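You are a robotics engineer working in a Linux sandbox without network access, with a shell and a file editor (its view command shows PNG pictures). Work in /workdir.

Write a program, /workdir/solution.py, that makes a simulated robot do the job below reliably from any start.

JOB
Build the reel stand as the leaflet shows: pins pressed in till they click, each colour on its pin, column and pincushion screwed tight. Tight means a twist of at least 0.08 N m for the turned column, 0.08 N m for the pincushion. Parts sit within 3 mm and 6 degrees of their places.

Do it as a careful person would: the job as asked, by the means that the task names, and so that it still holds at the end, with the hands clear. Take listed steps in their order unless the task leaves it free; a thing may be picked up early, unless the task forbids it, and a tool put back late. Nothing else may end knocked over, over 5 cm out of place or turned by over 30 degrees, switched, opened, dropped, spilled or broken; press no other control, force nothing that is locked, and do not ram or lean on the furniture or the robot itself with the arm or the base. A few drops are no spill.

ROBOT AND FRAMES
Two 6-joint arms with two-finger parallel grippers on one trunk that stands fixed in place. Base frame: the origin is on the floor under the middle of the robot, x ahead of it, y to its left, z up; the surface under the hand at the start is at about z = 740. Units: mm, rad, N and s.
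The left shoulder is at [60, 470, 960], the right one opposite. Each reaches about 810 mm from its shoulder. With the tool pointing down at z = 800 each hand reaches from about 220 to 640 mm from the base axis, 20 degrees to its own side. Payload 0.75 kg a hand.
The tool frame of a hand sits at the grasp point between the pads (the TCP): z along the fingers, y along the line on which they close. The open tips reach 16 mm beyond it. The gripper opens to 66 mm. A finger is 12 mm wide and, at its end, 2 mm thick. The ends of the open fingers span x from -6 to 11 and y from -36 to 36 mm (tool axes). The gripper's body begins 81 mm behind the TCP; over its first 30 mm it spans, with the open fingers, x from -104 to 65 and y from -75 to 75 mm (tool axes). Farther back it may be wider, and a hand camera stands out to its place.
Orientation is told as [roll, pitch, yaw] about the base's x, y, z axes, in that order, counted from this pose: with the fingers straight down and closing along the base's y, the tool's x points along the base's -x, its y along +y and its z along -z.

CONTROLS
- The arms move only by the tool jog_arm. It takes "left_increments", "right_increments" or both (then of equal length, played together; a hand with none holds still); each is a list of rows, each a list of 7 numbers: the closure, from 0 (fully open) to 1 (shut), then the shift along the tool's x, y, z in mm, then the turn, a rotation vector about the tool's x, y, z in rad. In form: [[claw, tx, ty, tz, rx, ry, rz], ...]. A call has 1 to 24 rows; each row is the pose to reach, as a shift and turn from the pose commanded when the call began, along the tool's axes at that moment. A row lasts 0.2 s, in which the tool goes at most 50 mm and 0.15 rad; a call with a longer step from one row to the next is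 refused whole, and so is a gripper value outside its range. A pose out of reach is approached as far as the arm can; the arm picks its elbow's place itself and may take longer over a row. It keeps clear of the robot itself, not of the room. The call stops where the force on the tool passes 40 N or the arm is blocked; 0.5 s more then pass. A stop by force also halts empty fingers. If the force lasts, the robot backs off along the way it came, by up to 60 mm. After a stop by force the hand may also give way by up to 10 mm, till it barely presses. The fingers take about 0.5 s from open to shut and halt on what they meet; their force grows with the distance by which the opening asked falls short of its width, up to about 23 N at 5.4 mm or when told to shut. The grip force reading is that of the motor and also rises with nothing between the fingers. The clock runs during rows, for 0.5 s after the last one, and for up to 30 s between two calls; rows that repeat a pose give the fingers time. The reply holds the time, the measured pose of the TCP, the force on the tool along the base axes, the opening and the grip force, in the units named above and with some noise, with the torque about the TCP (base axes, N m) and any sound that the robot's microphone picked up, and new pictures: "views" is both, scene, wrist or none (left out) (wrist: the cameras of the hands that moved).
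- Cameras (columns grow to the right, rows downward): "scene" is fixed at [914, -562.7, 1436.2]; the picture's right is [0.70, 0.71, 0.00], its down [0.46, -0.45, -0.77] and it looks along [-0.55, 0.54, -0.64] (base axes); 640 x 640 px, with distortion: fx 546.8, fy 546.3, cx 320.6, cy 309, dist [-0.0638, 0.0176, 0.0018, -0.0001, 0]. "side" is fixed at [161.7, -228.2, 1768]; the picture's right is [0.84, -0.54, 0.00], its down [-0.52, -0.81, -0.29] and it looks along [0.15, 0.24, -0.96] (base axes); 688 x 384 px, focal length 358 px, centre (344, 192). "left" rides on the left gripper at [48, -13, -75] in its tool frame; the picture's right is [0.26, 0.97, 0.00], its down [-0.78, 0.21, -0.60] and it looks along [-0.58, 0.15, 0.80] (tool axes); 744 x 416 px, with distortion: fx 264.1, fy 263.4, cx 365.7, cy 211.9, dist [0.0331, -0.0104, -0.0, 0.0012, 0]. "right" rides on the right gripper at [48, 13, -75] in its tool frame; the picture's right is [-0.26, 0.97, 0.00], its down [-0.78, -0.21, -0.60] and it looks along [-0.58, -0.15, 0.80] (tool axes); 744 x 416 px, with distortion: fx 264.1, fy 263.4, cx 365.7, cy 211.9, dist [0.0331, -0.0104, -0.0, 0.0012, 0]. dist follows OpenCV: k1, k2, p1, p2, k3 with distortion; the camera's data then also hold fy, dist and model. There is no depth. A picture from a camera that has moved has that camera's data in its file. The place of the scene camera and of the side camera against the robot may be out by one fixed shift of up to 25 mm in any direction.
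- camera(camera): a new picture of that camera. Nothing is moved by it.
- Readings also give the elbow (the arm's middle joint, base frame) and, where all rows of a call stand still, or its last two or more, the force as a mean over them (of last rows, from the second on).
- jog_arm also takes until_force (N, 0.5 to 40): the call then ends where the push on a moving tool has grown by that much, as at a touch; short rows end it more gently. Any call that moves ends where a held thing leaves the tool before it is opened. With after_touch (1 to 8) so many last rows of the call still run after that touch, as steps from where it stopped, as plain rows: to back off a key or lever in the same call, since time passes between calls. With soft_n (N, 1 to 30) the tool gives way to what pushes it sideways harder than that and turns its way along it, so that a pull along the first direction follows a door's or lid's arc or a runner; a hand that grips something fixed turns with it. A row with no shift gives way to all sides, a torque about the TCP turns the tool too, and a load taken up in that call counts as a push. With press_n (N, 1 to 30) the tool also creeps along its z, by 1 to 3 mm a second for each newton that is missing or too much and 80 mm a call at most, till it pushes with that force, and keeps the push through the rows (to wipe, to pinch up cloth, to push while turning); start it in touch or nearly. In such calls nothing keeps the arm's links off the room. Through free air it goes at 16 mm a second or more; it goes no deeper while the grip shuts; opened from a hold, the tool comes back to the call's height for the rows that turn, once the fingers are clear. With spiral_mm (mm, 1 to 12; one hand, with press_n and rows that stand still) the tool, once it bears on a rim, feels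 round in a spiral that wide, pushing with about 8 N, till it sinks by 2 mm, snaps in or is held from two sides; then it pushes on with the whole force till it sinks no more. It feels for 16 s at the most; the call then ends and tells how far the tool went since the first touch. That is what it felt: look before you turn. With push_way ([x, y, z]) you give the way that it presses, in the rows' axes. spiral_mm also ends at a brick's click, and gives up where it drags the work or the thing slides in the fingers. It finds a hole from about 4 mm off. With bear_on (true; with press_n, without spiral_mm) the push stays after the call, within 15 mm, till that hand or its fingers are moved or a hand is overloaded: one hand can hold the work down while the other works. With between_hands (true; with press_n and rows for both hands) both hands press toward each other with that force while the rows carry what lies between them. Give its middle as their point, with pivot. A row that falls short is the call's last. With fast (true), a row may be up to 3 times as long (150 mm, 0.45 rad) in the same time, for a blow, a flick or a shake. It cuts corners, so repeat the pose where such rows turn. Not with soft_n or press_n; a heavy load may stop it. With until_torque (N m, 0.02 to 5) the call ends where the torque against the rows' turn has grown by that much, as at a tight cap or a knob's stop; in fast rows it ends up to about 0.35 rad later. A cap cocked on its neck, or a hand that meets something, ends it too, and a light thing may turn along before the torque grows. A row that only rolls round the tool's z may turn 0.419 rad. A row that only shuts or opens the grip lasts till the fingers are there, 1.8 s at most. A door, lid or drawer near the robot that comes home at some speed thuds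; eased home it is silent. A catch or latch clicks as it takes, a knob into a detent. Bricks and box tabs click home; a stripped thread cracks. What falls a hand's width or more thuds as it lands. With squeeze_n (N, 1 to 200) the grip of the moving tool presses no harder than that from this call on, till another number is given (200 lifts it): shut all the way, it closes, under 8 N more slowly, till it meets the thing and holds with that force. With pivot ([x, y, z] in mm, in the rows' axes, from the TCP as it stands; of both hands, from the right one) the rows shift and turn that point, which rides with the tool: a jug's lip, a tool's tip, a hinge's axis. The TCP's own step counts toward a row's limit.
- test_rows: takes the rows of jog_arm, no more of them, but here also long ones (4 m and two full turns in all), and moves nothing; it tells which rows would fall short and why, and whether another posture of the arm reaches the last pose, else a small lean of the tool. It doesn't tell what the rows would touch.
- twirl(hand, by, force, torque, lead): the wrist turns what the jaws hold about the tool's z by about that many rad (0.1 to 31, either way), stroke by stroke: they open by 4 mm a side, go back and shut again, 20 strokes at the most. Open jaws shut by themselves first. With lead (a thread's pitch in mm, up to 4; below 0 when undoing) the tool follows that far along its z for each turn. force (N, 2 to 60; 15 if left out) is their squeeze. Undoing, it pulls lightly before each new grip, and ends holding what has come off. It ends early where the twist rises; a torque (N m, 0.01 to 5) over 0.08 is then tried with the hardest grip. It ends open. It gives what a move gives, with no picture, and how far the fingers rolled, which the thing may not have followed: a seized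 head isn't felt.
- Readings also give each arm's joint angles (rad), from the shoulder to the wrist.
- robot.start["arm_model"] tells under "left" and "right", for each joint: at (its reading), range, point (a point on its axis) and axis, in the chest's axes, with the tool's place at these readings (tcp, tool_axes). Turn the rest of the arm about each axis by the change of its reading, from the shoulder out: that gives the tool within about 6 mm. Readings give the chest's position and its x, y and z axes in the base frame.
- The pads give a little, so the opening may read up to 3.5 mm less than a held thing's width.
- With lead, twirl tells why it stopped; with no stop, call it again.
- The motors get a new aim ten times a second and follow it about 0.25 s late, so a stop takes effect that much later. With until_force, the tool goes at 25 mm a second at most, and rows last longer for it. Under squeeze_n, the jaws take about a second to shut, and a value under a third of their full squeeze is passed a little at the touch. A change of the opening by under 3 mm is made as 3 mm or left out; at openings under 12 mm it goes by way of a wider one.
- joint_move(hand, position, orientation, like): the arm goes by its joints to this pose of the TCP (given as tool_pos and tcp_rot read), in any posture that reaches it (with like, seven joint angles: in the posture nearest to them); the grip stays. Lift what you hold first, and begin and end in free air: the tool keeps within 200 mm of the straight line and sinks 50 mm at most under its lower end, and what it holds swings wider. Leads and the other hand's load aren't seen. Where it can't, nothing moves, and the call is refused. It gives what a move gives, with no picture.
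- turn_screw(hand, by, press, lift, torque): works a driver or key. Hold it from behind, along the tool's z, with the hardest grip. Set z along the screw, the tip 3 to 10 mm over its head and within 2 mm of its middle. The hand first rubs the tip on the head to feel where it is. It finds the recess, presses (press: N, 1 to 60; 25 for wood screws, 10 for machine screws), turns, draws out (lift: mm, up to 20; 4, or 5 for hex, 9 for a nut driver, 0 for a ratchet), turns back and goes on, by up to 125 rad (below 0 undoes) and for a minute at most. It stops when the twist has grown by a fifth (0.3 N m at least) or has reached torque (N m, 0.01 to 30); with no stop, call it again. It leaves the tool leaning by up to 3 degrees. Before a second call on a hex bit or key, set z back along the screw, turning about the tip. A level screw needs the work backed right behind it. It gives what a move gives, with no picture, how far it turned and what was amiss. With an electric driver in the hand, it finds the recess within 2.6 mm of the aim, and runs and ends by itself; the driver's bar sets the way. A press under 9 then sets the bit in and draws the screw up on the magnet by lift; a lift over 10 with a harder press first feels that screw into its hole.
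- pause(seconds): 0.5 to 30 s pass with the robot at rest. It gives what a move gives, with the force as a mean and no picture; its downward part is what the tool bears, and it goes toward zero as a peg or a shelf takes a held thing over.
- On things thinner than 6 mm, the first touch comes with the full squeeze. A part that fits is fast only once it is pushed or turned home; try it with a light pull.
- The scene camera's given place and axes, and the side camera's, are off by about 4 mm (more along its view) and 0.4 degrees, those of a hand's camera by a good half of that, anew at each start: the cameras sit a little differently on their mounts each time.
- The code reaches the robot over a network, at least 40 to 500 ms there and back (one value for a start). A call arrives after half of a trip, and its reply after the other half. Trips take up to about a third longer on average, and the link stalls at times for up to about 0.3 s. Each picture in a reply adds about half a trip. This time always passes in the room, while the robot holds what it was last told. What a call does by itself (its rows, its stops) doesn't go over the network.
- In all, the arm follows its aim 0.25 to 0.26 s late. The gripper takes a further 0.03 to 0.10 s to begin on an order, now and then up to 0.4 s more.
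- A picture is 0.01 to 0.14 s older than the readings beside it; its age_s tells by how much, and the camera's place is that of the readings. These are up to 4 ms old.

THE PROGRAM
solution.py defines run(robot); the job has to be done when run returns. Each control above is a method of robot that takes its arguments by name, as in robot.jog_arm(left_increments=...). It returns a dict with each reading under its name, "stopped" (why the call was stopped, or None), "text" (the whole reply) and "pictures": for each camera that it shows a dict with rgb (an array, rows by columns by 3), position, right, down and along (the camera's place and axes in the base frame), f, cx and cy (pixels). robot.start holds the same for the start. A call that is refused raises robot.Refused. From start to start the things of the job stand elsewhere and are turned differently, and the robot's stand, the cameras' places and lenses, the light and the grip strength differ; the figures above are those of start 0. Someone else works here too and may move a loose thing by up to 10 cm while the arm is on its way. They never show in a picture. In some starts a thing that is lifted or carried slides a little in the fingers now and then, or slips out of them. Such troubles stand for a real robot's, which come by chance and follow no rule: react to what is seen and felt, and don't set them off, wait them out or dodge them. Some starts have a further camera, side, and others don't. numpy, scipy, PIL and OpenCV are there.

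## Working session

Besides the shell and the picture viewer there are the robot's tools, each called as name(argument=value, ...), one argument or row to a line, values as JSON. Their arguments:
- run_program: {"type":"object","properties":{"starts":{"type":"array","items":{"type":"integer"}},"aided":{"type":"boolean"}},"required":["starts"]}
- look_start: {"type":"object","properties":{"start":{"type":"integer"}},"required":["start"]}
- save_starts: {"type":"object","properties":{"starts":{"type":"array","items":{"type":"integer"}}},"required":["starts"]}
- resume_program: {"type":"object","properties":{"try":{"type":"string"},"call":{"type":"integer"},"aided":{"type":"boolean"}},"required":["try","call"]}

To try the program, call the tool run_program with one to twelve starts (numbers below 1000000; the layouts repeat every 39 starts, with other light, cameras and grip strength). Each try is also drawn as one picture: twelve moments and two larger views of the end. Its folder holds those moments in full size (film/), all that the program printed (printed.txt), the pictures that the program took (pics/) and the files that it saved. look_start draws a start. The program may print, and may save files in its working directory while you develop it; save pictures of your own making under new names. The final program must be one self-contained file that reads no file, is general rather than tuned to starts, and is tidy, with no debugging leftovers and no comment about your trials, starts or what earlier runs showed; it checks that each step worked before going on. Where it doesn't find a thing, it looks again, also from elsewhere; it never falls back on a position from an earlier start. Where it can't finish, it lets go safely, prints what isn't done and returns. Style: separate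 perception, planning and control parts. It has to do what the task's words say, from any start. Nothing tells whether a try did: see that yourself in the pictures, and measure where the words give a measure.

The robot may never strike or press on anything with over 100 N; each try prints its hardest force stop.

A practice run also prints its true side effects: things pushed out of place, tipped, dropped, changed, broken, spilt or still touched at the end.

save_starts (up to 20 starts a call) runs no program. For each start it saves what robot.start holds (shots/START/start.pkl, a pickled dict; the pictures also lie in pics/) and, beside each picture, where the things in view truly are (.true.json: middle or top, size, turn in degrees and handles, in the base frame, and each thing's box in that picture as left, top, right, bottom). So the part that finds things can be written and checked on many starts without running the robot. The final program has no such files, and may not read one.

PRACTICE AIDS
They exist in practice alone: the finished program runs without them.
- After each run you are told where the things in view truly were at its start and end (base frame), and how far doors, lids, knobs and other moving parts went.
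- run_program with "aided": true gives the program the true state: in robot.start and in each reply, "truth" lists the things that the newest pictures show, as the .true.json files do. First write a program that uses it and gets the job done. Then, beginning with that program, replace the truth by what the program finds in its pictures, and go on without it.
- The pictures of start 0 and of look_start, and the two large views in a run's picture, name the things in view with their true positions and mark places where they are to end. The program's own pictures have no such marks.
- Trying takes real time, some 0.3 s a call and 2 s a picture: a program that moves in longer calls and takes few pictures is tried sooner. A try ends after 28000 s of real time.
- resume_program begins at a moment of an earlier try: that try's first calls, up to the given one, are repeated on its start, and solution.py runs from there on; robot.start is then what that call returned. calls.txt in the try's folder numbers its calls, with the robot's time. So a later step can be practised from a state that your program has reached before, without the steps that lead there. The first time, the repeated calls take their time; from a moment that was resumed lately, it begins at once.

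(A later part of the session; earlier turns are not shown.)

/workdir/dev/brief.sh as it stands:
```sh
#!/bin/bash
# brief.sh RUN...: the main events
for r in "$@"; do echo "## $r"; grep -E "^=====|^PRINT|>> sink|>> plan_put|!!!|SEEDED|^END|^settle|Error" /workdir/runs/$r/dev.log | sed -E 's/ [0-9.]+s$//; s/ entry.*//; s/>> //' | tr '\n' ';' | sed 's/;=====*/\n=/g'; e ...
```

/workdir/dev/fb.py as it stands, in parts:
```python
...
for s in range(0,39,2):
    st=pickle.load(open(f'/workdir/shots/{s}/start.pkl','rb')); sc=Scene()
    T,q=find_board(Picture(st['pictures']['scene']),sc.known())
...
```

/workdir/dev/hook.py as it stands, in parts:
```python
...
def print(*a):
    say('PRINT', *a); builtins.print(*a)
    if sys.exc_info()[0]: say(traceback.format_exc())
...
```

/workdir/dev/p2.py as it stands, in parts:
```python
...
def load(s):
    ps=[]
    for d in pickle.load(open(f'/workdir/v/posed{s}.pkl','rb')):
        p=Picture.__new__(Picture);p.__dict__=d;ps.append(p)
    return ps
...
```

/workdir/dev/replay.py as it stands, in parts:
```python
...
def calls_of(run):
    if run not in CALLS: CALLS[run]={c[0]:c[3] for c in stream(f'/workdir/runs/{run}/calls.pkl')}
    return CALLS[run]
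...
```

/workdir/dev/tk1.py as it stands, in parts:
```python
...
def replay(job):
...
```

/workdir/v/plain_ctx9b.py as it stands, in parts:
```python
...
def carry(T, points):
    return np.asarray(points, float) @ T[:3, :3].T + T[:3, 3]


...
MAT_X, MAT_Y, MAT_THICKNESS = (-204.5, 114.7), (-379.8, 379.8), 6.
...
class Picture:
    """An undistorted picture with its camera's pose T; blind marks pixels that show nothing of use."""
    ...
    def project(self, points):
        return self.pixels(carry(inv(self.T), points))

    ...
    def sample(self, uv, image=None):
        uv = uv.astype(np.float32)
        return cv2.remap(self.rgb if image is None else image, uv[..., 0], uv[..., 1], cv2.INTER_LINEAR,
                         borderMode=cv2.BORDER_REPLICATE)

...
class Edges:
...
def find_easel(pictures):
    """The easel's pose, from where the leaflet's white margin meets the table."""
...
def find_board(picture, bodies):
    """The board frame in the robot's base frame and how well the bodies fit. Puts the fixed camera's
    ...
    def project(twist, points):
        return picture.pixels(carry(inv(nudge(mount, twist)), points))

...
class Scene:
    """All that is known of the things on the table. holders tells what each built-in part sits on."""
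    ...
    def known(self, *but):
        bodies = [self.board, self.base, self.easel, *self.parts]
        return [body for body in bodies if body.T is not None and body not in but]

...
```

run_program(
  starts=[257,266,250,252,262,261,259,256,247,258,264,268],
  aided=true,
)

```text
start 257: the program ran to its end; ended at 1570 s after 591 calls; force stops 0; side effects: none; picture: runs/022_start257/film.png
truly, at the start (base frame, mm): large reel middle [449.0, 231.0, 767.0], turned -90.0 degrees; large reel middle [278.0, 210.0, 765.0], turned -138.0 degrees; large reel middle [481.0, 175.0, 767.0], turned -52.0 degrees; large reel middle [313.0, 337.0, 767.0], turned -29.0 degrees; small reel middle [326.0, -257.0, 760.0], turned -32.0 degrees; small reel middle [485.0, -400.0, 760.0], turned -70.0 degrees; small reel middle [352.0, -99.0, 760.0], turned 110.0 degrees; upper tier middle [328.0, -429.0, 764.0], turned 141.0 degrees; silver thimble middle [427.0, -198.0, 757.0], turned 180.0 degrees; reel pin middle [543.0, 275.0, 774.0], turned -90.0 degrees; reel pin middle [543.0, 220.0, 774.0], turned -90.0 degrees; reel pin middle [543.0, 165.0, 774.0], turned -90.0 degrees; reel pin middle [543.0, 110.0, 774.0], turned -90.0 degrees; turned column middle [548.0, -180.0, 807.0], turned -90.0 degrees; pincushion middle [378.0, 122.0, 766.0], turned -75.0 degrees; stand parts board middle [448.0, -40.0, 749.0], turned -90.0 degrees
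truly, at the end (base frame, mm): large reel middle [447.0, 5.0, 793.0], turned -60.0 degrees; large reel middle [448.0, -85.0, 793.0], turned -29.0 degrees; large reel middle [537.0, -85.0, 793.0], turned -82.0 degrees; large reel middle [538.0, 5.0, 793.0], turned 69.0 degrees; small reel middle [468.0, -14.0, 858.0], turned 29.0 degrees; small reel middle [468.0, -65.0, 858.0], turned -85.0 degrees; small reel middle [519.0, -65.0, 858.0], turned 110.0 degrees; upper tier middle [493.0, -40.0, 857.0], turned -90.0 degrees; silver thimble middle [519.0, -13.0, 855.0], turned -90.0 degrees; reel pin middle [538.0, -85.0, 791.0], turned -62.0 degrees; reel pin middle [448.0, 5.0, 791.0], turned -97.0 degrees; reel pin middle [448.0, -85.0, 791.0], turned -61.0 degrees; reel pin middle [538.0, 5.0, 791.0], turned -45.0 degrees; turned column middle [493.0, -40.0, 824.0], turned -16.0 degrees; pincushion middle [493.0, -40.0, 896.0], turned -155.0 degrees; teal stitched napkin middle [636.0, 552.0, 741.0], its own corners [[768.0, 431.0, 741.0], [759.0, 675.0, 742.0], [512.0, 668.0, 741.0], [521.0, 425.0, 743.0]], 100% lying open
pin for the red reel: the pin 2 does not go in
The reel stand is built.

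start 266: the program ran to its end; ended at 1542 s after 543 calls; force stops 0; side effects: none; picture: runs/022_start266/film.png
truly, at the start (base frame, mm): large reel middle [308.0, -11.0, 767.0], turned -52.0 degrees; large reel middle [449.0, 284.0, 767.0], turned 20.0 degrees; large reel middle [271.0, 76.0, 764.0], turned -101.0 degrees; large reel middle [321.0, 240.0, 767.0], turned 81.0 degrees; small reel middle [430.0, -349.0, 760.0], turned -88.0 degrees; small reel middle [410.0, -391.0, 760.0], turned 120.0 degrees; small reel middle [294.0, -242.0, 760.0], turned 35.0 degrees; upper tier middle [614.0, -374.0, 764.0], turned 170.0 degrees; silver thimble middle [331.0, -93.0, 757.0], turned 47.0 degrees; reel pin middle [543.0, 225.0, 774.0], turned -90.0 degrees; reel pin middle [543.0, 170.0, 774.0], turned -90.0 degrees; reel pin middle [543.0, 115.0, 774.0], turned -90.0 degrees; reel pin middle [543.0, 60.0, 774.0], turned -90.0 degrees; turned column middle [548.0, -230.0, 807.0], turned -90.0 degrees; pincushion middle [432.0, 51.0, 766.0], turned -35.0 degrees; stand parts board middle [448.0, -90.0, 749.0], turned -90.0 degrees
truly, at the end (base frame, mm): large reel middle [447.0, -46.0, 793.0], turned -66.0 degrees; large reel middle [447.0, -137.0, 793.0], turned 93.0 degrees; large reel middle [537.0, -136.0, 793.0], turned 127.0 degrees; large reel middle [537.0, -47.0, 793.0], turned 171.0 degrees; small reel middle [466.0, -65.0, 858.0], turned -89.0 degrees; small reel middle [466.0, -117.0, 858.0], turned 160.0 degrees; small reel middle [517.0, -118.0, 858.0], turned -39.0 degrees; upper tier middle [492.0, -92.0, 857.0], turned -91.0 degrees; silver thimble middle [518.0, -66.0, 855.0], turned -12.0 degrees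; reel pin middle [447.0, -136.0, 791.0], turned -100.0 degrees; reel pin middle [537.0, -46.0, 791.0], turned -45.0 degrees; reel pin middle [537.0, -136.0, 791.0], turned -175.0 degrees; turned column middle [492.0, -91.0, 824.0], turned 45.0 degrees; pincushion middle [492.0, -91.0, 896.0], turned -97.0 degrees; teal stitched napkin middle [636.0, 502.0, 741.0], its own corners [[768.0, 380.0, 741.0], [759.0, 624.0, 742.0], [513.0, 618.0, 741.0], [521.0, 374.0, 743.0]], 100% lying open; stand parts board middle [448.0, -90.0, 749.0], turned -90.0 degrees
orange reel: the orange reel is not where it was
The reel stand is built.

start 250: the program ran to its end; ended at 1844 s after 632 calls; force stops 0; side effects: none; picture: runs/022_start250/film.png
truly, at the start (base frame, mm): large reel middle [320.0, -30.0, 767.0], turned -81.0 degrees; large reel middle [405.0, 177.0, 767.0], turned -13.0 degrees; large reel middle [301.0, 262.0, 767.0], turned 62.0 degrees; large reel middle [291.0, 156.0, 767.0], turned -165.0 degrees; small reel middle [631.0, -388.0, 751.0], turned -94.0 degrees; small reel middle [414.0, -281.0, 760.0], turned -74.0 degrees; small reel middle [313.0, -168.0, 760.0], turned -60.0 degrees; upper tier middle [507.0, -447.0, 765.0], turned 105.0 degrees; silver thimble middle [307.0, -211.0, 757.0], turned 149.0 degrees; reel pin middle [543.0, 225.0, 774.0], turned -90.0 degrees; reel pin middle [543.0, 170.0, 774.0], turned -90.0 degrees; reel pin middle [543.0, 115.0, 774.0], turned -90.0 degrees; reel pin middle [543.0, 60.0, 774.0], turned -90.0 degrees; turned column middle [548.0, -230.0, 807.0], turned -90.0 degrees; pincushion middle [438.0, 82.0, 766.0], turned 176.0 degrees; stand parts board middle [448.0,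 -90.0, 749.0], turned -90.0 degrees
truly, at the end (base frame, mm): large reel middle [448.0, -46.0, 793.0], turned -96.0 degrees; large reel middle [448.0, -136.0, 793.0], turned -148.0 degrees; large reel middle [537.0, -136.0, 793.0], turned -112.0 degrees; large reel middle [538.0, -46.0, 793.0], turned 150.0 degrees; small reel middle [467.0, -64.0, 858.0], turned -3.0 degrees; small reel middle [468.0, -116.0, 858.0], turned -41.0 degrees; small reel middle [518.0, -117.0, 858.0], turned -46.0 degrees; upper tier middle [493.0, -91.0, 857.0], turned -91.0 degrees; silver thimble middle [519.0, -65.0, 855.0], turned -121.0 degrees; reel pin middle [448.0, -136.0, 790.0], turned -82.0 degrees; reel pin middle [538.0, -46.0, 790.0], turned -35.0 degrees; reel pin middle [538.0, -136.0, 791.0], turned -136.0 degrees; turned column middle [493.0, -91.0, 824.0], turned 45.0 degrees; pincushion middle [493.0, -91.0, 896.0], turned 125.0 degrees; teal stitched napkin middle [636.0, 502.0, 741.0], its own corners [[768.0, 380.0, 741.0], [759.0, 624.0, 742.0], [513.0, 618.0, 741.0], [521.0, 374.0, 743.0]], 100% lying open; stand parts board middle [448.0, -90.0, 749.0], turned -90.0 degrees
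The reel stand is built.

start 252: the program ran to its end; ended at 1542 s after 578 calls; force stops 0; side effects: none; picture: runs/022_start252/film.png
truly, at the start (base frame, mm): large reel middle [358.0, 45.0, 767.0], turned 145.0 degrees; large reel middle [410.0, -250.0, 767.0], turned -75.0 degrees; large reel middle [275.0, 105.0, 764.0], turned 175.0 degrees; large reel middle [493.0, 64.0, 767.0], turned -126.0 degrees; small reel middle [331.0, -535.0, 754.0], turned -57.0 degrees; small reel middle [294.0, -360.0, 760.0], turned 163.0 degrees; small reel middle [628.0, -251.0, 751.0], turned 83.0 degrees; upper tier middle [499.0, -439.0, 765.0], turned -176.0 degrees; silver thimble middle [331.0, -303.0, 757.0], turned 88.0 degrees; reel pin middle [543.0, 175.0, 774.0], turned -90.0 degrees; reel pin middle [543.0, 120.0, 774.0], turned -90.0 degrees; reel pin middle [543.0, 65.0, 774.0], turned -90.0 degrees; reel pin middle [543.0, 10.0, 774.0], turned -90.0 degrees; turned column middle [548.0, -280.0, 807.0], turned -90.0 degrees; pincushion middle [353.0, -59.0, 766.0], turned 92.0 degrees; stand parts board middle [448.0, -140.0, 749.0], turned -90.0 degrees
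truly, at the end (base frame, mm): large reel middle [447.0, -96.0, 793.0], turned 130.0 degrees; large reel middle [447.0, -186.0, 793.0], turned -64.0 degrees; large reel middle [537.0, -186.0, 793.0], turned 54.0 degrees; large reel middle [537.0, -96.0, 793.0], turned -110.0 degrees; small reel middle [465.0, -116.0, 858.0], turned -160.0 degrees; small reel middle [466.0, -167.0, 858.0], turned -177.0 degrees; small reel middle [517.0, -167.0, 858.0], turned -69.0 degrees; upper tier middle [492.0, -141.0, 857.0], turned -91.0 degrees; silver thimble middle [518.0, -115.0, 855.0], turned -1.0 degrees; reel pin middle [447.0, -96.0, 791.0], turned -57.0 degrees; reel pin middle [537.0, -96.0, 791.0], turned -42.0 degrees; reel pin middle [537.0, -186.0, 791.0], turned -134.0 degrees; turned column middle [492.0, -141.0, 824.0], turned 60.0 degrees; stand parts board middle [448.0, -140.0, 749.0], turned -90.0 degrees; teal stitched napkin middle [636.0, 452.0, 741.0], its own corners [[768.0, 331.0, 741.0], [759.0, 575.0, 742.0], [512.0, 568.0, 741.0], [521.0, 325.0, 743.0]], 100% lying open; stand foot middle [492.0, -141.0, 760.0], turned -90.0 degrees
The reel stand is built.

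start 262: the program ran to its end; ended at 1659 s after 558 calls; force stops 0; side effects: none; picture: runs/022_start262/film.png
truly, at the start (base frame, mm): large reel middle [288.0, 300.0, 765.0], turned 129.0 degrees; large reel middle [403.0, 85.0, 767.0], turned 134.0 degrees; large reel middle [503.0, 181.0, 767.0], turned 131.0 degrees; large reel middle [310.0, 114.0, 767.0], turned 97.0 degrees; small reel middle [357.0, -431.0, 760.0], turned 140.0 degrees; small reel middle [302.0, -420.0, 760.0], turned 13.0 degrees; small reel middle [265.0, -279.0, 751.0], turned 81.0 degrees; upper tier middle [481.0, -355.0, 765.0], turned -113.0 degrees; silver thimble middle [482.0, -205.0, 757.0], turned -170.0 degrees; reel pin middle [543.0, 225.0, 774.0], turned -90.0 degrees; reel pin middle [543.0, 170.0, 774.0], turned -90.0 degrees; reel pin middle [543.0, 115.0, 774.0], turned -90.0 degrees; reel pin middle [543.0, 60.0, 774.0], turned -90.0 degrees; turned column middle [548.0, -230.0, 807.0], turned -90.0 degrees; pincushion middle [348.0, -78.0, 766.0], turned 44.0 degrees; stand parts board middle [448.0, -90.0, 749.0], turned -90.0 degrees
truly, at the end (base frame, mm): large reel middle [447.0, -46.0, 793.0], turned -24.0 degrees; large reel middle [448.0, -135.0, 793.0], turned 112.0 degrees; large reel middle [538.0, -135.0, 793.0], turned 68.0 degrees; large reel middle [538.0, -45.0, 793.0], turned 65.0 degrees; small reel middle [467.0, -65.0, 858.0], turned 96.0 degrees; small reel middle [468.0, -116.0, 858.0], turned 177.0 degrees; small reel middle [518.0, -117.0, 858.0], turned -93.0 degrees; upper tier middle [493.0, -91.0, 857.0], turned -90.0 degrees; silver thimble middle [518.0, -66.0, 855.0], turned 159.0 degrees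; reel pin middle [447.0, -136.0, 791.0], turned -45.0 degrees; reel pin middle [448.0, -46.0, 790.0], turned -134.0 degrees; reel pin middle [537.0, -136.0, 791.0], turned -135.0 degrees; reel pin middle [538.0, -46.0, 791.0], turned -135.0 degrees; turned column middle [493.0, -91.0, 824.0], turned 30.0 degrees; pincushion middle [493.0, -91.0, 896.0], turned 12.0 degrees; teal stitched napkin middle [636.0, 502.0, 741.0], its own corners [[768.0, 380.0, 741.0], [759.0, 624.0, 742.0], [513.0, 618.0, 741.0], [521.0, 374.0, 743.0]], 100% lying open
The reel stand is built.

start 261: the program ran to its end; ended at 1422 s after 509 calls; force stops 0; side effects: none; picture: runs/022_start261/film.png
truly, at the start (base frame, mm): large reel middle [315.0, 13.0, 767.0], turned -23.0 degrees; large reel middle [501.0, 181.0, 767.0], turned 156.0 degrees; large reel middle [458.0, 69.0, 767.0], turned -167.0 degrees; large reel middle [359.0, 130.0, 767.0], turned 25.0 degrees; small reel middle [296.0, -488.0, 760.0], turned 177.0 degrees; small reel middle [382.0, -439.0, 760.0], turned -77.0 degrees; small reel middle [414.0, -306.0, 760.0], turned 155.0 degrees; upper tier middle [498.0, -511.0, 765.0], turned -112.0 degrees; silver thimble middle [483.0, -73.0, 757.0], turned -136.0 degrees; reel pin middle [543.0, 125.0, 774.0], turned -90.0 degrees; reel pin middle [543.0, 70.0, 774.0], turned -90.0 degrees; reel pin middle [543.0, 15.0, 774.0], turned -90.0 degrees; reel pin middle [543.0, -40.0, 774.0], turned -90.0 degrees; turned column middle [548.0, -330.0, 807.0], turned -90.0 degrees; pincushion middle [375.0, -191.0, 766.0], turned -148.0 degrees; stand parts board middle [448.0, -190.0, 749.0], turned -90.0 degrees
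truly, at the end (base frame, mm): large reel middle [448.0, -146.0, 793.0], turned -38.0 degrees; large reel middle [448.0, -235.0, 793.0], turned 111.0 degrees; large reel middle [538.0, -236.0, 793.0], turned -166.0 degrees; large reel middle [538.0, -146.0, 793.0], turned 24.0 degrees; small reel middle [468.0, -165.0, 858.0], turned -93.0 degrees; small reel middle [467.0, -216.0, 858.0], turned -48.0 degrees; small reel middle [518.0, -217.0, 858.0], turned 156.0 degrees; upper tier middle [493.0, -191.0, 857.0], turned -91.0 degrees; silver thimble middle [520.0, -166.0, 855.0], turned -48.0 degrees; reel pin middle [448.0, -146.0, 791.0], turned -46.0 degrees; reel pin middle [538.0, -146.0, 791.0], turned -135.0 degrees; reel pin middle [538.0, -236.0, 791.0], turned -137.0 degrees; turned column middle [493.0, -191.0, 824.0], turned 59.0 degrees; pincushion middle [493.0, -191.0, 896.0], turned 59.0 degrees; stand parts board middle [448.0, -190.0, 749.0], turned -90.0 degrees; stand foot middle [493.0, -191.0, 760.0], turned -90.0 degrees
The reel stand is built.

start 259: the program ran to its end; ended at 1727 s after 642 calls; force stops 0; side effects: none; picture: runs/022_start259/film.png
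truly, at the start (base frame, mm): large reel middle [354.0, 283.0, 767.0], turned 155.0 degrees; large reel middle [463.0, 279.0, 767.0], turned -151.0 degrees; large reel middle [479.0, 114.0, 767.0], turned -95.0 degrees; large reel middle [540.0, 256.0, 767.0], turned 123.0 degrees; small reel middle [368.0, -374.0, 760.0], turned -136.0 degrees; small reel middle [361.0, -290.0, 760.0], turned 163.0 degrees; small reel middle [525.0, -229.0, 760.0], turned -85.0 degrees; upper tier middle [525.0, -361.0, 765.0], turned 123.0 degrees; silver thimble middle [377.0, -74.0, 757.0], turned -41.0 degrees; reel pin middle [593.0, 225.0, 774.0], turned -90.0 degrees; reel pin middle [593.0, 170.0, 774.0], turned -90.0 degrees; reel pin middle [593.0, 115.0, 774.0], turned -90.0 degrees; reel pin middle [593.0, 60.0, 774.0], turned -90.0 degrees; turned column middle [598.0, -230.0, 807.0], turned -90.0 degrees; pincushion middle [407.0, 71.0, 766.0], turned 71.0 degrees; stand parts board middle [498.0, -90.0, 749.0], turned -90.0 degrees
truly, at the end (base frame, mm): large reel middle [497.0, -45.0, 793.0], turned 50.0 degrees; large reel middle [497.0, -135.0, 793.0], turned 173.0 degrees; large reel middle [587.0, -136.0, 793.0], turned -173.0 degrees; large reel middle [587.0, -45.0, 793.0], turned 36.0 degrees; small reel middle [516.0, -64.0, 858.0], turned 125.0 degrees; small reel middle [515.0, -116.0, 858.0], turned 89.0 degrees; small reel middle [567.0, -117.0, 858.0], turned -151.0 degrees; upper tier middle [542.0, -90.0, 857.0], turned -91.0 degrees; silver thimble middle [568.0, -64.0, 855.0], turned 18.0 degrees; reel pin middle [497.0, -135.0, 791.0], turned -62.0 degrees; reel pin middle [587.0, -46.0, 791.0], turned -166.0 degrees; reel pin middle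 [497.0, -45.0, 791.0], turned -107.0 degrees; turned column middle [542.0, -90.0, 824.0], turned -30.0 degrees; pincushion middle [542.0, -90.0, 896.0], turned -19.0 degrees
The reel stand is built.

start 256: the program ran to its end; ended at 1469 s after 550 calls; force stops 0; side effects: none; picture: runs/022_start256/film.png
truly, at the start (base frame, mm): large reel middle [372.0, 262.0, 767.0], turned -73.0 degrees; large reel middle [431.0, 215.0, 767.0], turned 169.0 degrees; large reel middle [271.0, 268.0, 764.0], turned -49.0 degrees; large reel middle [368.0, 203.0, 767.0], turned 163.0 degrees; small reel middle [397.0, -292.0, 760.0], turned -9.0 degrees; small reel middle [428.0, -209.0, 760.0], turned -31.0 degrees; small reel middle [504.0, 138.0, 760.0], turned -80.0 degrees; upper tier middle [546.0, -237.0, 765.0], turned -70.0 degrees; silver thimble middle [316.0, -160.0, 757.0], turned -83.0 degrees; reel pin middle [543.0, 325.0, 774.0], turned -90.0 degrees; reel pin middle [543.0, 270.0, 774.0], turned -90.0 degrees; reel pin middle [543.0, 215.0, 774.0], turned -90.0 degrees; reel pin middle [543.0, 160.0, 774.0], turned -90.0 degrees; turned column middle [548.0, -130.0, 807.0], turned -90.0 degrees; pincushion middle [348.0, -18.0, 766.0], turned -164.0 degrees; stand parts board middle [448.0, 10.0, 749.0], turned -90.0 degrees
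truly, at the end (base frame, mm): large reel middle [450.0, 55.0, 793.0], turned -59.0 degrees; large reel middle [450.0, -35.0, 793.0], turned -146.0 degrees; large reel middle [540.0, -36.0, 793.0], turned 69.0 degrees; large reel middle [540.0, 55.0, 793.0], turned -140.0 degrees; small reel middle [469.0, 36.0, 858.0], turned -99.0 degrees; small reel middle [468.0, -15.0, 858.0], turned -67.0 degrees; small reel middle [519.0, -18.0, 858.0], turned -35.0 degrees; upper tier middle [495.0, 9.0, 857.0], turned -92.0 degrees; silver thimble middle [521.0, 33.0, 855.0], turned -79.0 degrees; reel pin middle [449.0, 55.0, 791.0], turned -121.0 degrees; reel pin middle [539.0, 55.0, 791.0], turned -93.0 degrees; turned column middle [494.0, 10.0, 824.0], turned -75.0 degrees; pincushion middle [494.0, 10.0, 896.0], turned 87.0 degrees; teal stitched napkin middle [636.0, 602.0, 741.0], its own corners [[768.0, 480.0, 741.0], [759.0, 724.0, 742.0], [513.0, 718.0, 741.0], [521.0, 474.0, 743.0]], 100% lying open
The reel stand is built.

start 247: the program ran to its end; ended at 1437 s after 514 calls; force stops 0; side effects: none; picture: runs/022_start247/film.png
truly, at the start (base frame, mm): large reel middle [325.0, -33.0, 767.0], turned 15.0 degrees; large reel middle [311.0, 75.0, 767.0], turned -109.0 degrees; large reel middle [335.0, -99.0, 767.0], turned 28.0 degrees; large reel middle [280.0, 186.0, 765.0], turned -145.0 degrees; small reel middle [585.0, -416.0, 760.0], turned -130.0 degrees; small reel middle [424.0, -512.0, 760.0], turned 155.0 degrees; small reel middle [418.0, -288.0, 760.0], turned -37.0 degrees; upper tier middle [455.0, -402.0, 765.0], turned -55.0 degrees; silver thimble middle [491.0, -251.0, 757.0], turned 55.0 degrees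; reel pin middle [543.0, 175.0, 774.0], turned -90.0 degrees; reel pin middle [543.0, 120.0, 774.0], turned -90.0 degrees; reel pin middle [543.0, 65.0, 774.0], turned -90.0 degrees; reel pin middle [543.0, 10.0, 774.0], turned -90.0 degrees; turned column middle [548.0, -280.0, 807.0], turned -90.0 degrees; pincushion middle [462.0, -14.0, 766.0], turned 124.0 degrees; stand parts board middle [448.0, -140.0, 749.0], turned -90.0 degrees
truly, at the end (base frame, mm): large reel middle [448.0, -96.0, 793.0], turned 0.0 degrees; large reel middle [449.0, -186.0, 793.0], turned -124.0 degrees; large reel middle [538.0, -186.0, 793.0], turned 9.0 degrees; large reel middle [538.0, -96.0, 793.0], turned -39.0 degrees; small reel middle [467.0, -114.0, 858.0], turned -148.0 degrees; small reel middle [467.0, -166.0, 858.0], turned -163.0 degrees; small reel middle [518.0, -167.0, 858.0], turned -126.0 degrees; upper tier middle [493.0, -141.0, 857.0], turned -91.0 degrees; reel pin middle [448.0, -96.0, 791.0], turned -179.0 degrees; reel pin middle [538.0, -96.0, 791.0], turned -164.0 degrees; turned column middle [493.0, -141.0, 824.0], turned 44.0 degrees; pincushion middle [493.0, -141.0, 896.0], turned 124.0 degrees; stand parts board middle [448.0, -140.0, 749.0], turned -90.0 degrees; teal stitched napkin middle [636.0, 452.0, 741.0], its own corners [[768.0, 331.0, 741.0], [759.0, 575.0, 742.0], [512.0, 568.0, 741.0], [521.0, 325.0, 743.0]], 100% lying open; stand foot middle [493.0, -141.0, 760.0], turned -90.0 degrees
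The reel stand is built.

start 258: the program ran to its end; ended at 1577 s after 581 calls; force stops 0; side effects: none; picture: runs/022_start258/film.png
truly, at the start (base frame, mm): large reel middle [294.0, 121.0, 767.0], turned -119.0 degrees; large reel middle [474.0, 103.0, 767.0], turned 4.0 degrees; large reel middle [271.0, -22.0, 764.0], turned 73.0 degrees; large reel middle [395.0, 319.0, 767.0], turned 54.0 degrees; small reel middle [332.0, -380.0, 760.0], turned 168.0 degrees; small reel middle [623.0, -232.0, 754.0], turned 113.0 degrees; small reel middle [483.0, 60.0, 760.0], turned 94.0 degrees; upper tier middle [450.0, -398.0, 765.0], turned 165.0 degrees; silver thimble middle [407.0, -219.0, 757.0], turned 29.0 degrees; reel pin middle [543.0, 275.0, 774.0], turned -90.0 degrees; reel pin middle [543.0, 220.0, 774.0], turned -90.0 degrees; reel pin middle [543.0, 165.0, 774.0], turned -90.0 degrees; reel pin middle [543.0, 110.0, 774.0], turned -90.0 degrees; turned column middle [548.0, -180.0, 807.0], turned -90.0 degrees; pincushion middle [390.0, 109.0, 766.0], turned -132.0 degrees; stand parts board middle [448.0, -40.0, 749.0], turned -90.0 degrees
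truly, at the end (base frame, mm): large reel middle [448.0, 5.0, 793.0], turned -158.0 degrees; large reel middle [447.0, -84.0, 793.0], turned 32.0 degrees; large reel middle [537.0, -85.0, 793.0], turned -68.0 degrees; large reel middle [538.0, 6.0, 793.0], turned -51.0 degrees; small reel middle [468.0, -13.0, 858.0], turned 40.0 degrees; small reel middle [467.0, -64.0, 858.0], turned 128.0 degrees; small reel middle [519.0, -65.0, 858.0], turned 157.0 degrees; upper tier middle [493.0, -39.0, 857.0], turned -91.0 degrees; silver thimble middle [520.0, -13.0, 855.0], turned -30.0 degrees; reel pin middle [448.0, 5.0, 791.0], turned -102.0 degrees; reel pin middle [447.0, -85.0, 791.0], turned 180.0 degrees; reel pin middle [537.0, -85.0, 790.0], turned -123.0 degrees; turned column middle [493.0, -40.0, 824.0], turned -46.0 degrees; pincushion middle [493.0, -40.0, 896.0], turned 136.0 degrees; teal stitched napkin middle [636.0, 552.0, 741.0], its own corners [[768.0, 431.0, 741.0], [759.0, 675.0, 742.0], [512.0, 668.0, 741.0], [521.0, 425.0, 743.0]], 100% lying open
upper tier: the upper tier is not where it was
The reel stand is built.

start 264: the program ran to its end; ended at 1571 s after 602 calls; force stops 0; side effects: none; picture: runs/022_start264/film.png
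truly, at the start (base frame, mm): large reel middle [326.0, -82.0, 764.0], turned -102.0 degrees; large reel middle [497.0, 89.0, 767.0], turned 75.0 degrees; large reel middle [324.0, 118.0, 764.0], turned -150.0 degrees; large reel middle [439.0, 278.0, 767.0], turned -26.0 degrees; small reel middle [585.0, -450.0, 760.0], turned -8.0 degrees; small reel middle [463.0, -422.0, 760.0], turned 79.0 degrees; small reel middle [466.0, -253.0, 760.0], turned -30.0 degrees; upper tier middle [603.0, -342.0, 765.0], turned 3.0 degrees; silver thimble middle [518.0, -208.0, 757.0], turned 123.0 degrees; reel pin middle [593.0, 225.0, 774.0], turned -90.0 degrees; reel pin middle [593.0, 170.0, 774.0], turned -90.0 degrees; reel pin middle [593.0, 115.0, 774.0], turned -90.0 degrees; reel pin middle [593.0, 60.0, 774.0], turned -90.0 degrees; turned column middle [598.0, -230.0, 807.0], turned -90.0 degrees; pincushion middle [474.0, 25.0, 766.0], turned 12.0 degrees; stand parts board middle [498.0, -90.0, 749.0], turned -90.0 degrees
truly, at the end (base frame, mm): large reel middle [497.0, -45.0, 793.0], turned 124.0 degrees; large reel middle [497.0, -136.0, 793.0], turned 38.0 degrees; large reel middle [587.0, -135.0, 793.0], turned 120.0 degrees; large reel middle [587.0, -45.0, 793.0], turned 64.0 degrees; small reel middle [517.0, -64.0, 858.0], turned 37.0 degrees; small reel middle [517.0, -116.0, 858.0], turned 51.0 degrees; small reel middle [568.0, -116.0, 858.0], turned -116.0 degrees; upper tier middle [543.0, -90.0, 857.0], turned -90.0 degrees; silver thimble middle [569.0, -63.0, 855.0], turned 94.0 degrees; reel pin middle [497.0, -46.0, 791.0], turned -79.0 degrees; reel pin middle [497.0, -136.0, 791.0], turned -167.0 degrees; turned column middle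 [542.0, -91.0, 824.0], turned -15.0 degrees; pincushion middle [542.0, -91.0, 896.0], turned -39.0 degrees
yellow reel: the yellow reel is not where it was
The reel stand is built.

start 268: the program ran to its end; ended at 1488 s after 557 calls; force stops 0; side effects: none; picture: runs/022_start268/film.png
truly, at the start (base frame, mm): large reel middle [472.0, 312.0, 767.0], turned -106.0 degrees; large reel middle [328.0, 65.0, 767.0], turned 111.0 degrees; large reel middle [443.0, 254.0, 767.0], turned 89.0 degrees; large reel middle [384.0, 223.0, 767.0], turned -50.0 degrees; small reel middle [388.0, -184.0, 760.0], turned 9.0 degrees; small reel middle [560.0, -345.0, 760.0], turned -54.0 degrees; small reel middle [472.0, -164.0, 760.0], turned -36.0 degrees; upper tier middle [592.0, -223.0, 765.0], turned 106.0 degrees; silver thimble middle [349.0, -144.0, 757.0], turned -111.0 degrees; reel pin middle [543.0, 325.0, 774.0], turned -90.0 degrees; reel pin middle [543.0, 270.0, 774.0], turned -90.0 degrees; reel pin middle [543.0, 215.0, 774.0], turned -90.0 degrees; reel pin middle [543.0, 160.0, 774.0], turned -90.0 degrees; turned column middle [548.0, -130.0, 807.0], turned -90.0 degrees; pincushion middle [439.0, 135.0, 766.0], turned 46.0 degrees; stand parts board middle [448.0, 10.0, 749.0], turned -90.0 degrees
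truly, at the end (base frame, mm): large reel middle [450.0, 55.0, 793.0], turned -136.0 degrees; large reel middle [449.0, -35.0, 793.0], turned 96.0 degrees; large reel middle [539.0, -35.0, 793.0], turned -24.0 degrees; large reel middle [539.0, 55.0, 793.0], turned -121.0 degrees; small reel middle [468.0, 36.0, 858.0], turned 85.0 degrees; small reel middle [468.0, -16.0, 858.0], turned 22.0 degrees; small reel middle [520.0, -16.0, 858.0], turned 43.0 degrees; upper tier middle [494.0, 10.0, 857.0], turned -90.0 degrees; silver thimble middle [521.0, 35.0, 855.0], turned -123.0 degrees; reel pin middle [449.0, 55.0, 791.0], turned -120.0 degrees; reel pin middle [539.0, 55.0, 791.0], turned -168.0 degrees; reel pin middle [539.0, -35.0, 791.0], turned 179.0 degrees; turned column middle [494.0, 10.0, 824.0], turned 6.0 degrees; pincushion middle [494.0, 10.0, 896.0], turned 42.0 degrees; teal stitched napkin middle [636.0, 602.0, 741.0], its own corners [[768.0, 480.0, 741.0], [759.0, 724.0, 742.0], [513.0, 718.0, 741.0], [521.0, 474.0, 743.0]], 100% lying open
The reel stand is built.
```

View /workdir/runs/022_start252/film.png

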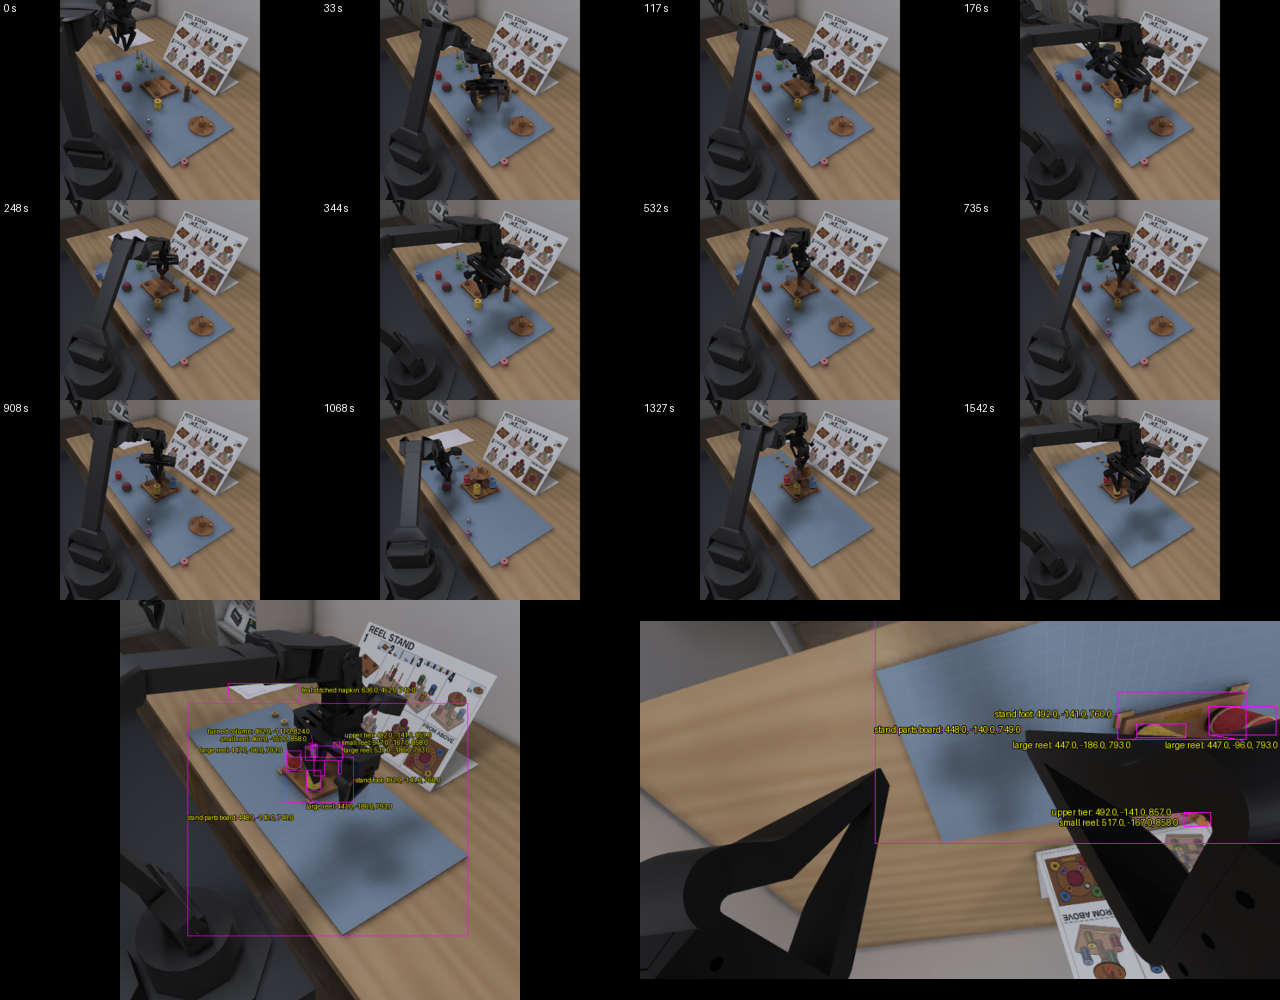

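```bash
cd /workdir; ls runs/022_start252 runs/022_start252/film; python - <<'P'
exec(open('/workdir/dev/replay.py').read())
for run,name in (('022_start252','pincushion'),('022_start247','thimble')):
    c=calls_of(run)
    for n in sorted(c)[-8:]:
        t=c[n].get('truth'); t=t['things'] if isinstance(t,dict) else t or []
        print(run,n,[(x['centre'],x['tilt']) for x in t if name in x['name']])
P
```

```text
runs/022_start252:
calls.pkl
calls.txt
dev.log
film
film.png
moves.pkl
pics
printed.txt
see
solution.py
state
survey.pkl

runs/022_start252/film:
00_0s.png
01_33s.png
02_117s.png
03_176s.png
04_248s.png
05_344s.png
06_532s.png
07_735s.png
08_908s.png
09_1068s.png
10_1327s.png
11_1542s.png
022_start252 571 [([492.0, -141.0, 896.0], 0)]
022_start252 572 [([492.0, -141.0, 896.0], 0)]
022_start252 573 [([492.0, -141.0, 896.0], 0)]
022_start252 574 [([492.0, -141.0, 896.0], 0)]
022_start252 575 [([492.0, -141.0, 896.0], 0)]
022_start252 576 [([492.0, -141.0, 896.0], 0)]
022_start252 577 [([492.0, -141.0, 896.0], 0)]
022_start252 578 [([492.0, -141.0, 896.0], 0)]
022_start247 507 [([520.0, -116.0, 855.0], 0)]
022_start247 508 [([520.0, -116.0, 855.0], 0)]
022_start247 509 [([520.0, -116.0, 855.0], 0)]
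022_start247 510 [([520.0, -116.0, 855.0], 0)]
022_start247 511 [([520.0, -116.0, 855.0], 0)]
022_start247 512 [([520.0, -116.0, 855.0], 0)]
022_start247 513 [([520.0, -116.0, 855.0], 0)]
022_start247 514 [([520.0, -116.0, 855.0], 0)]
```

```bash
cd /workdir; grep -n "def make_easel" -A16 src/b_models.py; grep -n "LARGE_REELS =\|SMALL_REELS =\|THIMBLE_CORNER =" src/b_models.py; ls shots/3 shots/3/pics; python - <<'P'
import json
d=json.load(open('/workdir/shots/3/pics/000_scene.true.json'))
print(d.keys()); print(d['things'][0]); print([t for t in d['things'] if 'board' in t['name'] or 'foot' in t['name']])
P
```

```text
216:def make_easel():
217-    section = (0, -MAT_THICKNESS), (152, 258), (190, -MAT_THICKNESS)
218-    corners = [(x, y, z) for y in (-EASEL_HALF_WIDTH, EASEL_HALF_WIDTH) for x, z in section]
219-    return Body('easel', [Hull(corners, 'paper', vague=True)])
220-
221-
222-def make_pin(name):
223-    profile = [(0, 0), (2.3, 0), (3, .7), (3, 53.9), (1.5, 57), (0, 57)]
224-    return Part(name, [Lathe([(*point, 'polished') for point in profile])], 25, 6)
225-
226-
227-def make_reel(colour):
228-    r, h, thread, label_out, label_in, bore, grip = ((16.8, 41.9, 15.7, 14.9, 4.9, 3.4, 31) if colour in LARGE_REELS
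229-                                                     else (11.3, 27.9, 10.2, 9.5, 4.4, 3, 19))
230-    profile = [(bore, 0, 'beech'), (label_in, 0, colour), (label_out, 0, 'beech'), (r, 0, 'beech'),
231-               (r, 3.3, 'beech'), (thread, 3.3, colour), (thread, h - 3.3, 'beech'), (r, h - 3.3, 'beech'),
232-               (r, h, 'beech'), (label_out, h, colour), (label_in, h, 'beech'), (bore, h, 'dark'), (bore, 0)]
174:LARGE_REELS = dict(red=(-1, 1), yellow=(-1, -1), green=(1, 1), blue=(1, -1))
175:SMALL_REELS = dict(pink=(-1, 1), purple=(-1, -1), orange=(1, -1))
176:THIMBLE_CORNER = (1, 1)
shots/3:
pics
start.pkl

shots/3/pics:
000_left.json
000_left.png
000_left.true.json
000_right.json
000_right.png
000_right.true.json
000_scene.json
000_scene.png
000_scene.true.json
000_side.json
000_side.png
000_side.true.json
dict_keys(['time_s', 'things'])
{'name': 'large reel', 'centre': [401.0, 274.0, 767.0], 'size': [34.0, 34.0, 42.0], 'yaw': -43.0, 'tilt': 0, 'foot_top_z': [746.0, 788.0]}
[{'name': 'stand parts board', 'centre': [448.0, -90.0, 749.0], 'size': [760.0, 320.0, 18.0], 'yaw': -90.0, 'tilt': 0, 'foot_top_z': [740.0, 758.0], 'box': [47, 137, 458, 506]}]
```

```bash
cd /workdir; cat > dev/t_leaflet.py <<'P'
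exec(open('/workdir/dev/replay.py').read())
tiles=[]
for s in range(39):
    st=pickle.load(open(f'/workdir/shots/{s}/start.pkl','rb'))
    p=Picture(st['pictures']['scene']); sc=Scene()
    try:
        find_board(p,sc.known()); E=find_easel([p])
    except Exception as e:
        print(s,e); continue
    up=np.array([152,0,258+MAT_THICKNESS])/np.hypot(152,258+MAT_THICKNESS)
    best=None
    u=np.linspace(-70,-215,150); v=np.linspace(160,0,160)
    pts=carry(E,np.array([0,0,-MAT_THICKNESS])+v[:,None,None]*up+u[None,:,None]*np.array([0,1,0]))
    views=[p]
    im=np.clip(p.sample(p.project(pts))*1.2,0,255).astype(np.uint8)[...,::-1].copy()
    cv2.putText(im,str(s),(2,14),0,.5,(0,0,255),2); tiles.append(im)
tiles+= [tiles[0]*0]*(40-len(tiles))
cv2.imwrite('v/a.png',np.vstack([np.hstack(tiles[i:i+8]) for i in range(0,40,8)]))
P
python dev/t_leaflet.py
```

```text
(no output)
```

View /workdir/v/a.png

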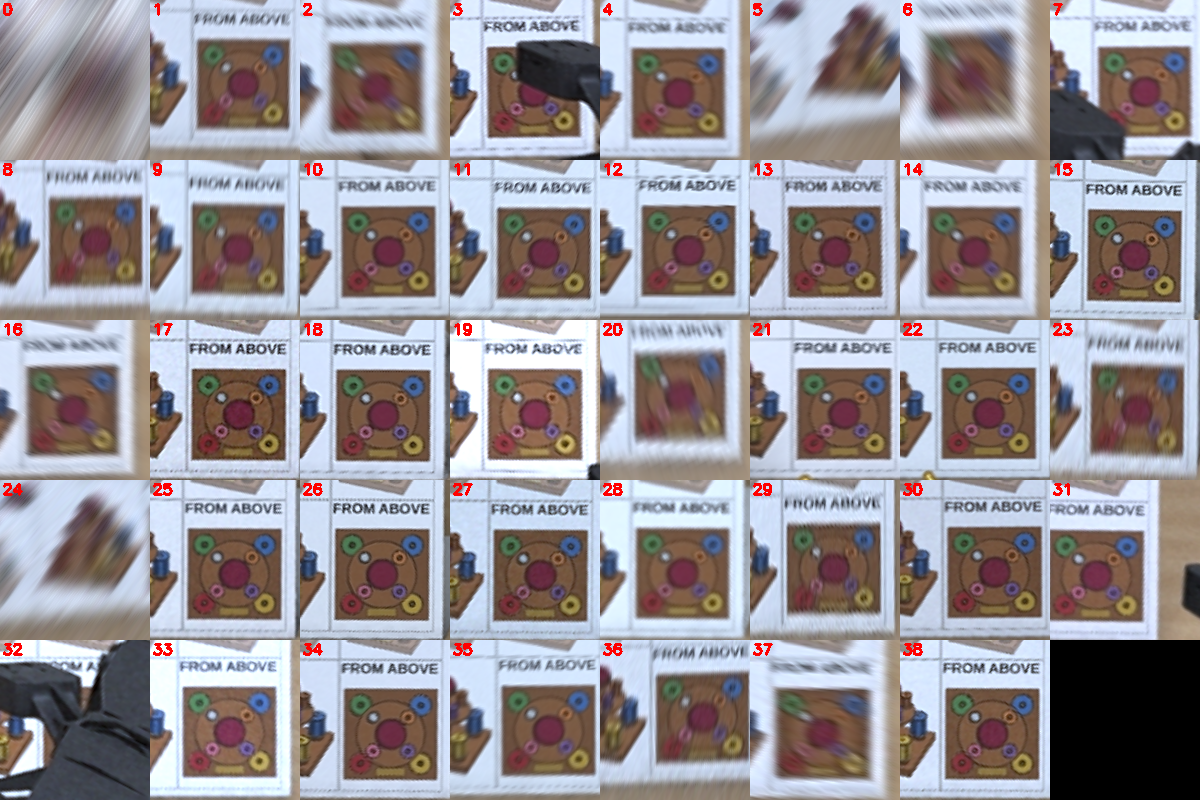

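```bash
cd /workdir; cat > dev/tiny.sh <<'E'
#!/bin/bash
for r in "$@"; do dev/brief.sh $r | sed -E 's/plan_put cost ([0-9.]+) pitch (-?[0-9]+) arc [0-9]+/P\2/g; s/ cpu[0-9]+//; s/settle [a-z ]+ (-?[0-9.]+)/s\1/g; s/sink [a-z0-9 ]+ miss\[ *-?[0-9.]+ +-?[0-9.]+ +(-?[0-9]+)[.0-9]* *\]/\1/g; s/#[0-9]+ jog_arm !!! None //g; s/pin for the //; s/ reel//; s/PRINT.*/!/; s/ t[0-9]+//; s/=* finding the [a-z]*//; s/= check of the [a-z]*//; s/turn of the //; s/= taking.*//; s/;/ /g; s/s0\.[5-9][0-9] //g' | tr '\n' ' ' | tr -s ' ' | cut -c1-1200; echo; done
E
chmod +x dev/tiny.sh; dev/tiny.sh 022_start{257,266,250,252,262,261,259,256,247,258,264,268}; for s in 257 266 250 252 262 261 259 256 247 258 264 268; do echo -n "$s: "; grep -c "square_tier" runs/022_start$s/dev.log | tr '\n' ' '; awk '/========== check of the whole/{on=1} on{print}' runs/022_start$s/dev.log | grep -E "^support thi" | awk '{printf "%s ", $NF}'; echo; done
```

```text
## 022_start257 = blue P15 10 10 1 P15 0 snap = green P30 0 snap = yellow P30 8 0 snap = red P15 9 10 9 10 11 11 11 10 ! = red P12 P12 2 snap = column P20 3 = blue P5 -0 P15 45 = green P30 45 = yellow P35 45 = red P15 45 = upper tier P20 0 = bare tier = orange P20 15 = purple P10 17 = pink P20 17 = thimble s0.48 P25 -0 = loaded tier = pincushion s0.47 P30 4 

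## 022_start266 = blue P40 10 10 9 1 snap = green P35 1 snap = yellow P20 1 P5 1 snap = red P20 10 1 snap = column P0 4 = blue P10 45 = green P40 pop 44 snap = yellow P40 pop 43 = yellow snap = red P5 48 44 = upper tier P15 31 -0 = bare tier = orange s-0.32 ! = orange P10 16 = purple P0 17 = pink P10 15 = thimble s0.45 P15 0 = loaded tier = pincushion s0.48 P20 4 

## 022_start250 = blue P20 1 P10 1 snap = green P35 9 8 9 12 11 9 0 snap = yellow P20 1 P5 -0 snap = red P20 1 snap = column P0 3 = blue P5 -0 P10 45 = green P25 45 = yellow P40 pop 45 snap = red P5 43 = upper tier P10 -0 = bare tier = orange P11 17 = purple P5 18 16 = pink P66 19 19 19 19 19 17 = thimble P15 -2 = loaded tier = pincushion P30 4 

## 022_start252 = blue P31 9 0 snap = green P30 8 0 P15 0 snap = yellow P30 9 1 P5 0 snap = red P30 10 9 1 snap = column P5 3 = blue P21 pop 41 snap = green P30 45 = yellow P5 pop 44 = yellow snap = red P10 44 = upper tier P5 0 = bare tier = orange P10 -1 P65 16 = purple P-10 17 = pink P15 17 = thimble s0.47 P10 -0 = loaded tier = pincushion P0 4 

## 022_start262 = blue P20 9 9 1 P5 0 snap = green P35 9 1 snap = yellow P40 9 0 snap = red P20 0 snap = column P0 3 = blue P5 -0 P10 45 = green P20 45 = yellow P25 45 = red P25 45 = upper tier P10 46 46 -0 = bare tier = orange P66 14 = purple P-10 17 = pink P11 17 = thimble P20 -0 = loaded tier = pincushion s0.42 P15 4 

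## 022_start261 = blue P20 0 snap = green P35 1 snap = yellow P45 9 9 1 snap = red P45 9 1 snap = column P5 3 = blue P30 44 = green P30 45 = yellow P5 -0 P5 45 = red P6 45 = upper tier P5 0 = bare tier = orange P1 15 = purple P0 17 = pink P-10 19 16 = thimble s0.43 P25 0 = loaded tier = pincushion s0.49 P-5 4 

## 022_start259 = blue P30 9 8 0 P15 0 snap = green P30 9 1 P30 1 snap = yellow P30 10 1 P15 9 1 snap = red P30 9 1 snap = column P20 11 3 = blue P5 -0 P20 43 = green P50 44 = yellow P5 -0 P5 45 = red P35 45 = upper tier P20 -0 = bare tier = orange P20 15 = purple P10 17 = pink P20 17 = thimble P26 1 = loaded tier = pincushion s0.46 P25 4 

## 022_start256 = blue P35 0 snap = green P20 8 8 0 snap = yellow P20 1 snap = red P5 9 0 snap = column P35 3 = blue P35 45 = green P20 45 = yellow P20 44 = red P5 44 = upper tier P30 35 -0 = bare tier = orange P30 17 = purple P20 16 = pink P30 15 = thimble P35 1 = loaded tier = pincushion s0.42 P30 4 

## 022_start247 = blue P30 1 snap = green P40 0 snap = yellow P30 9 1 P5 0 snap = red P30 1 snap = column P5 3 = blue P6 44 = green P20 -0 P15 45 = yellow P10 45 = red P5 45 = upper tier P5 -0 = bare tier = orange P6 16 = purple P0 17 = pink P5 17 = thimble s0.49 P20 -0 = loaded tier = pincushion s0.48 P15 4 

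## 022_start258 = blue P10 0 P15 1 snap = green P25 8 0 snap = yellow P30 0 snap = red P10 8 9 1 snap = column P25 11 11 4 = blue P15 pop 45 snap = green P25 45 = yellow P30 45 = red P9 44 = upper tier s-0.44 ! = upper tier P20 0 = bare tier = orange P40 19 16 = purple P15 15 = pink P20 16 = thimble s0.43 P25 0 = loaded tier = pincushion s0.49 P29 9 4 

## 022_start264 = blue P30 1 P20 1 snap = green P30 8 1 P30 0 snap = yellow P30 9 0 P15 1 snap = red P30 1 snap = column P25 3 = blue P25 pop 42 snap = green P50 pop 44 snap = yellow P5 -0 s-0.44 ! = yellow P5 43 = red P20 44 = upper tier P25 0 = bare tier = orange P25 15 = purple P10 15 = pink P20 17 = thimble P31 0 = loaded tier = pincushion P30 10 5 

## 022_start268 = blue P35 1 snap = green P20 0 snap = yellow P20 1 snap = red P5 9 8 8 10 1 snap = column P30 4 = blue P35 pop 43 snap = green P20 45 pop = green snap = yellow P10 45 = red P5 pop 42 snap = upper tier P10 -0 P30 36 0 = bare tier = orange P30 17 = purple P21 14 = pink P30 17 = thimble s0.45 P31 0 = loaded tier = pincushion s0.39 P30 4 

257: 1 None 0.8 0.57 
266: 0 None 0.55 0.56 
250: 2 None 0.6 0.63 
252: 1 None 0.42 0.8 
262: 2 None 0.44 0.56 
261: 3 None 0.29 0.8 
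259: 0 None 0.77 0.55 
256: 1 0.6 0.78 None 
247: 2 None 0.48 0.8 
258: 3 None 0.76 0.36 
264: 0 None 0.76 0.47 
268: 0 0.8 0.6 0.77 
```

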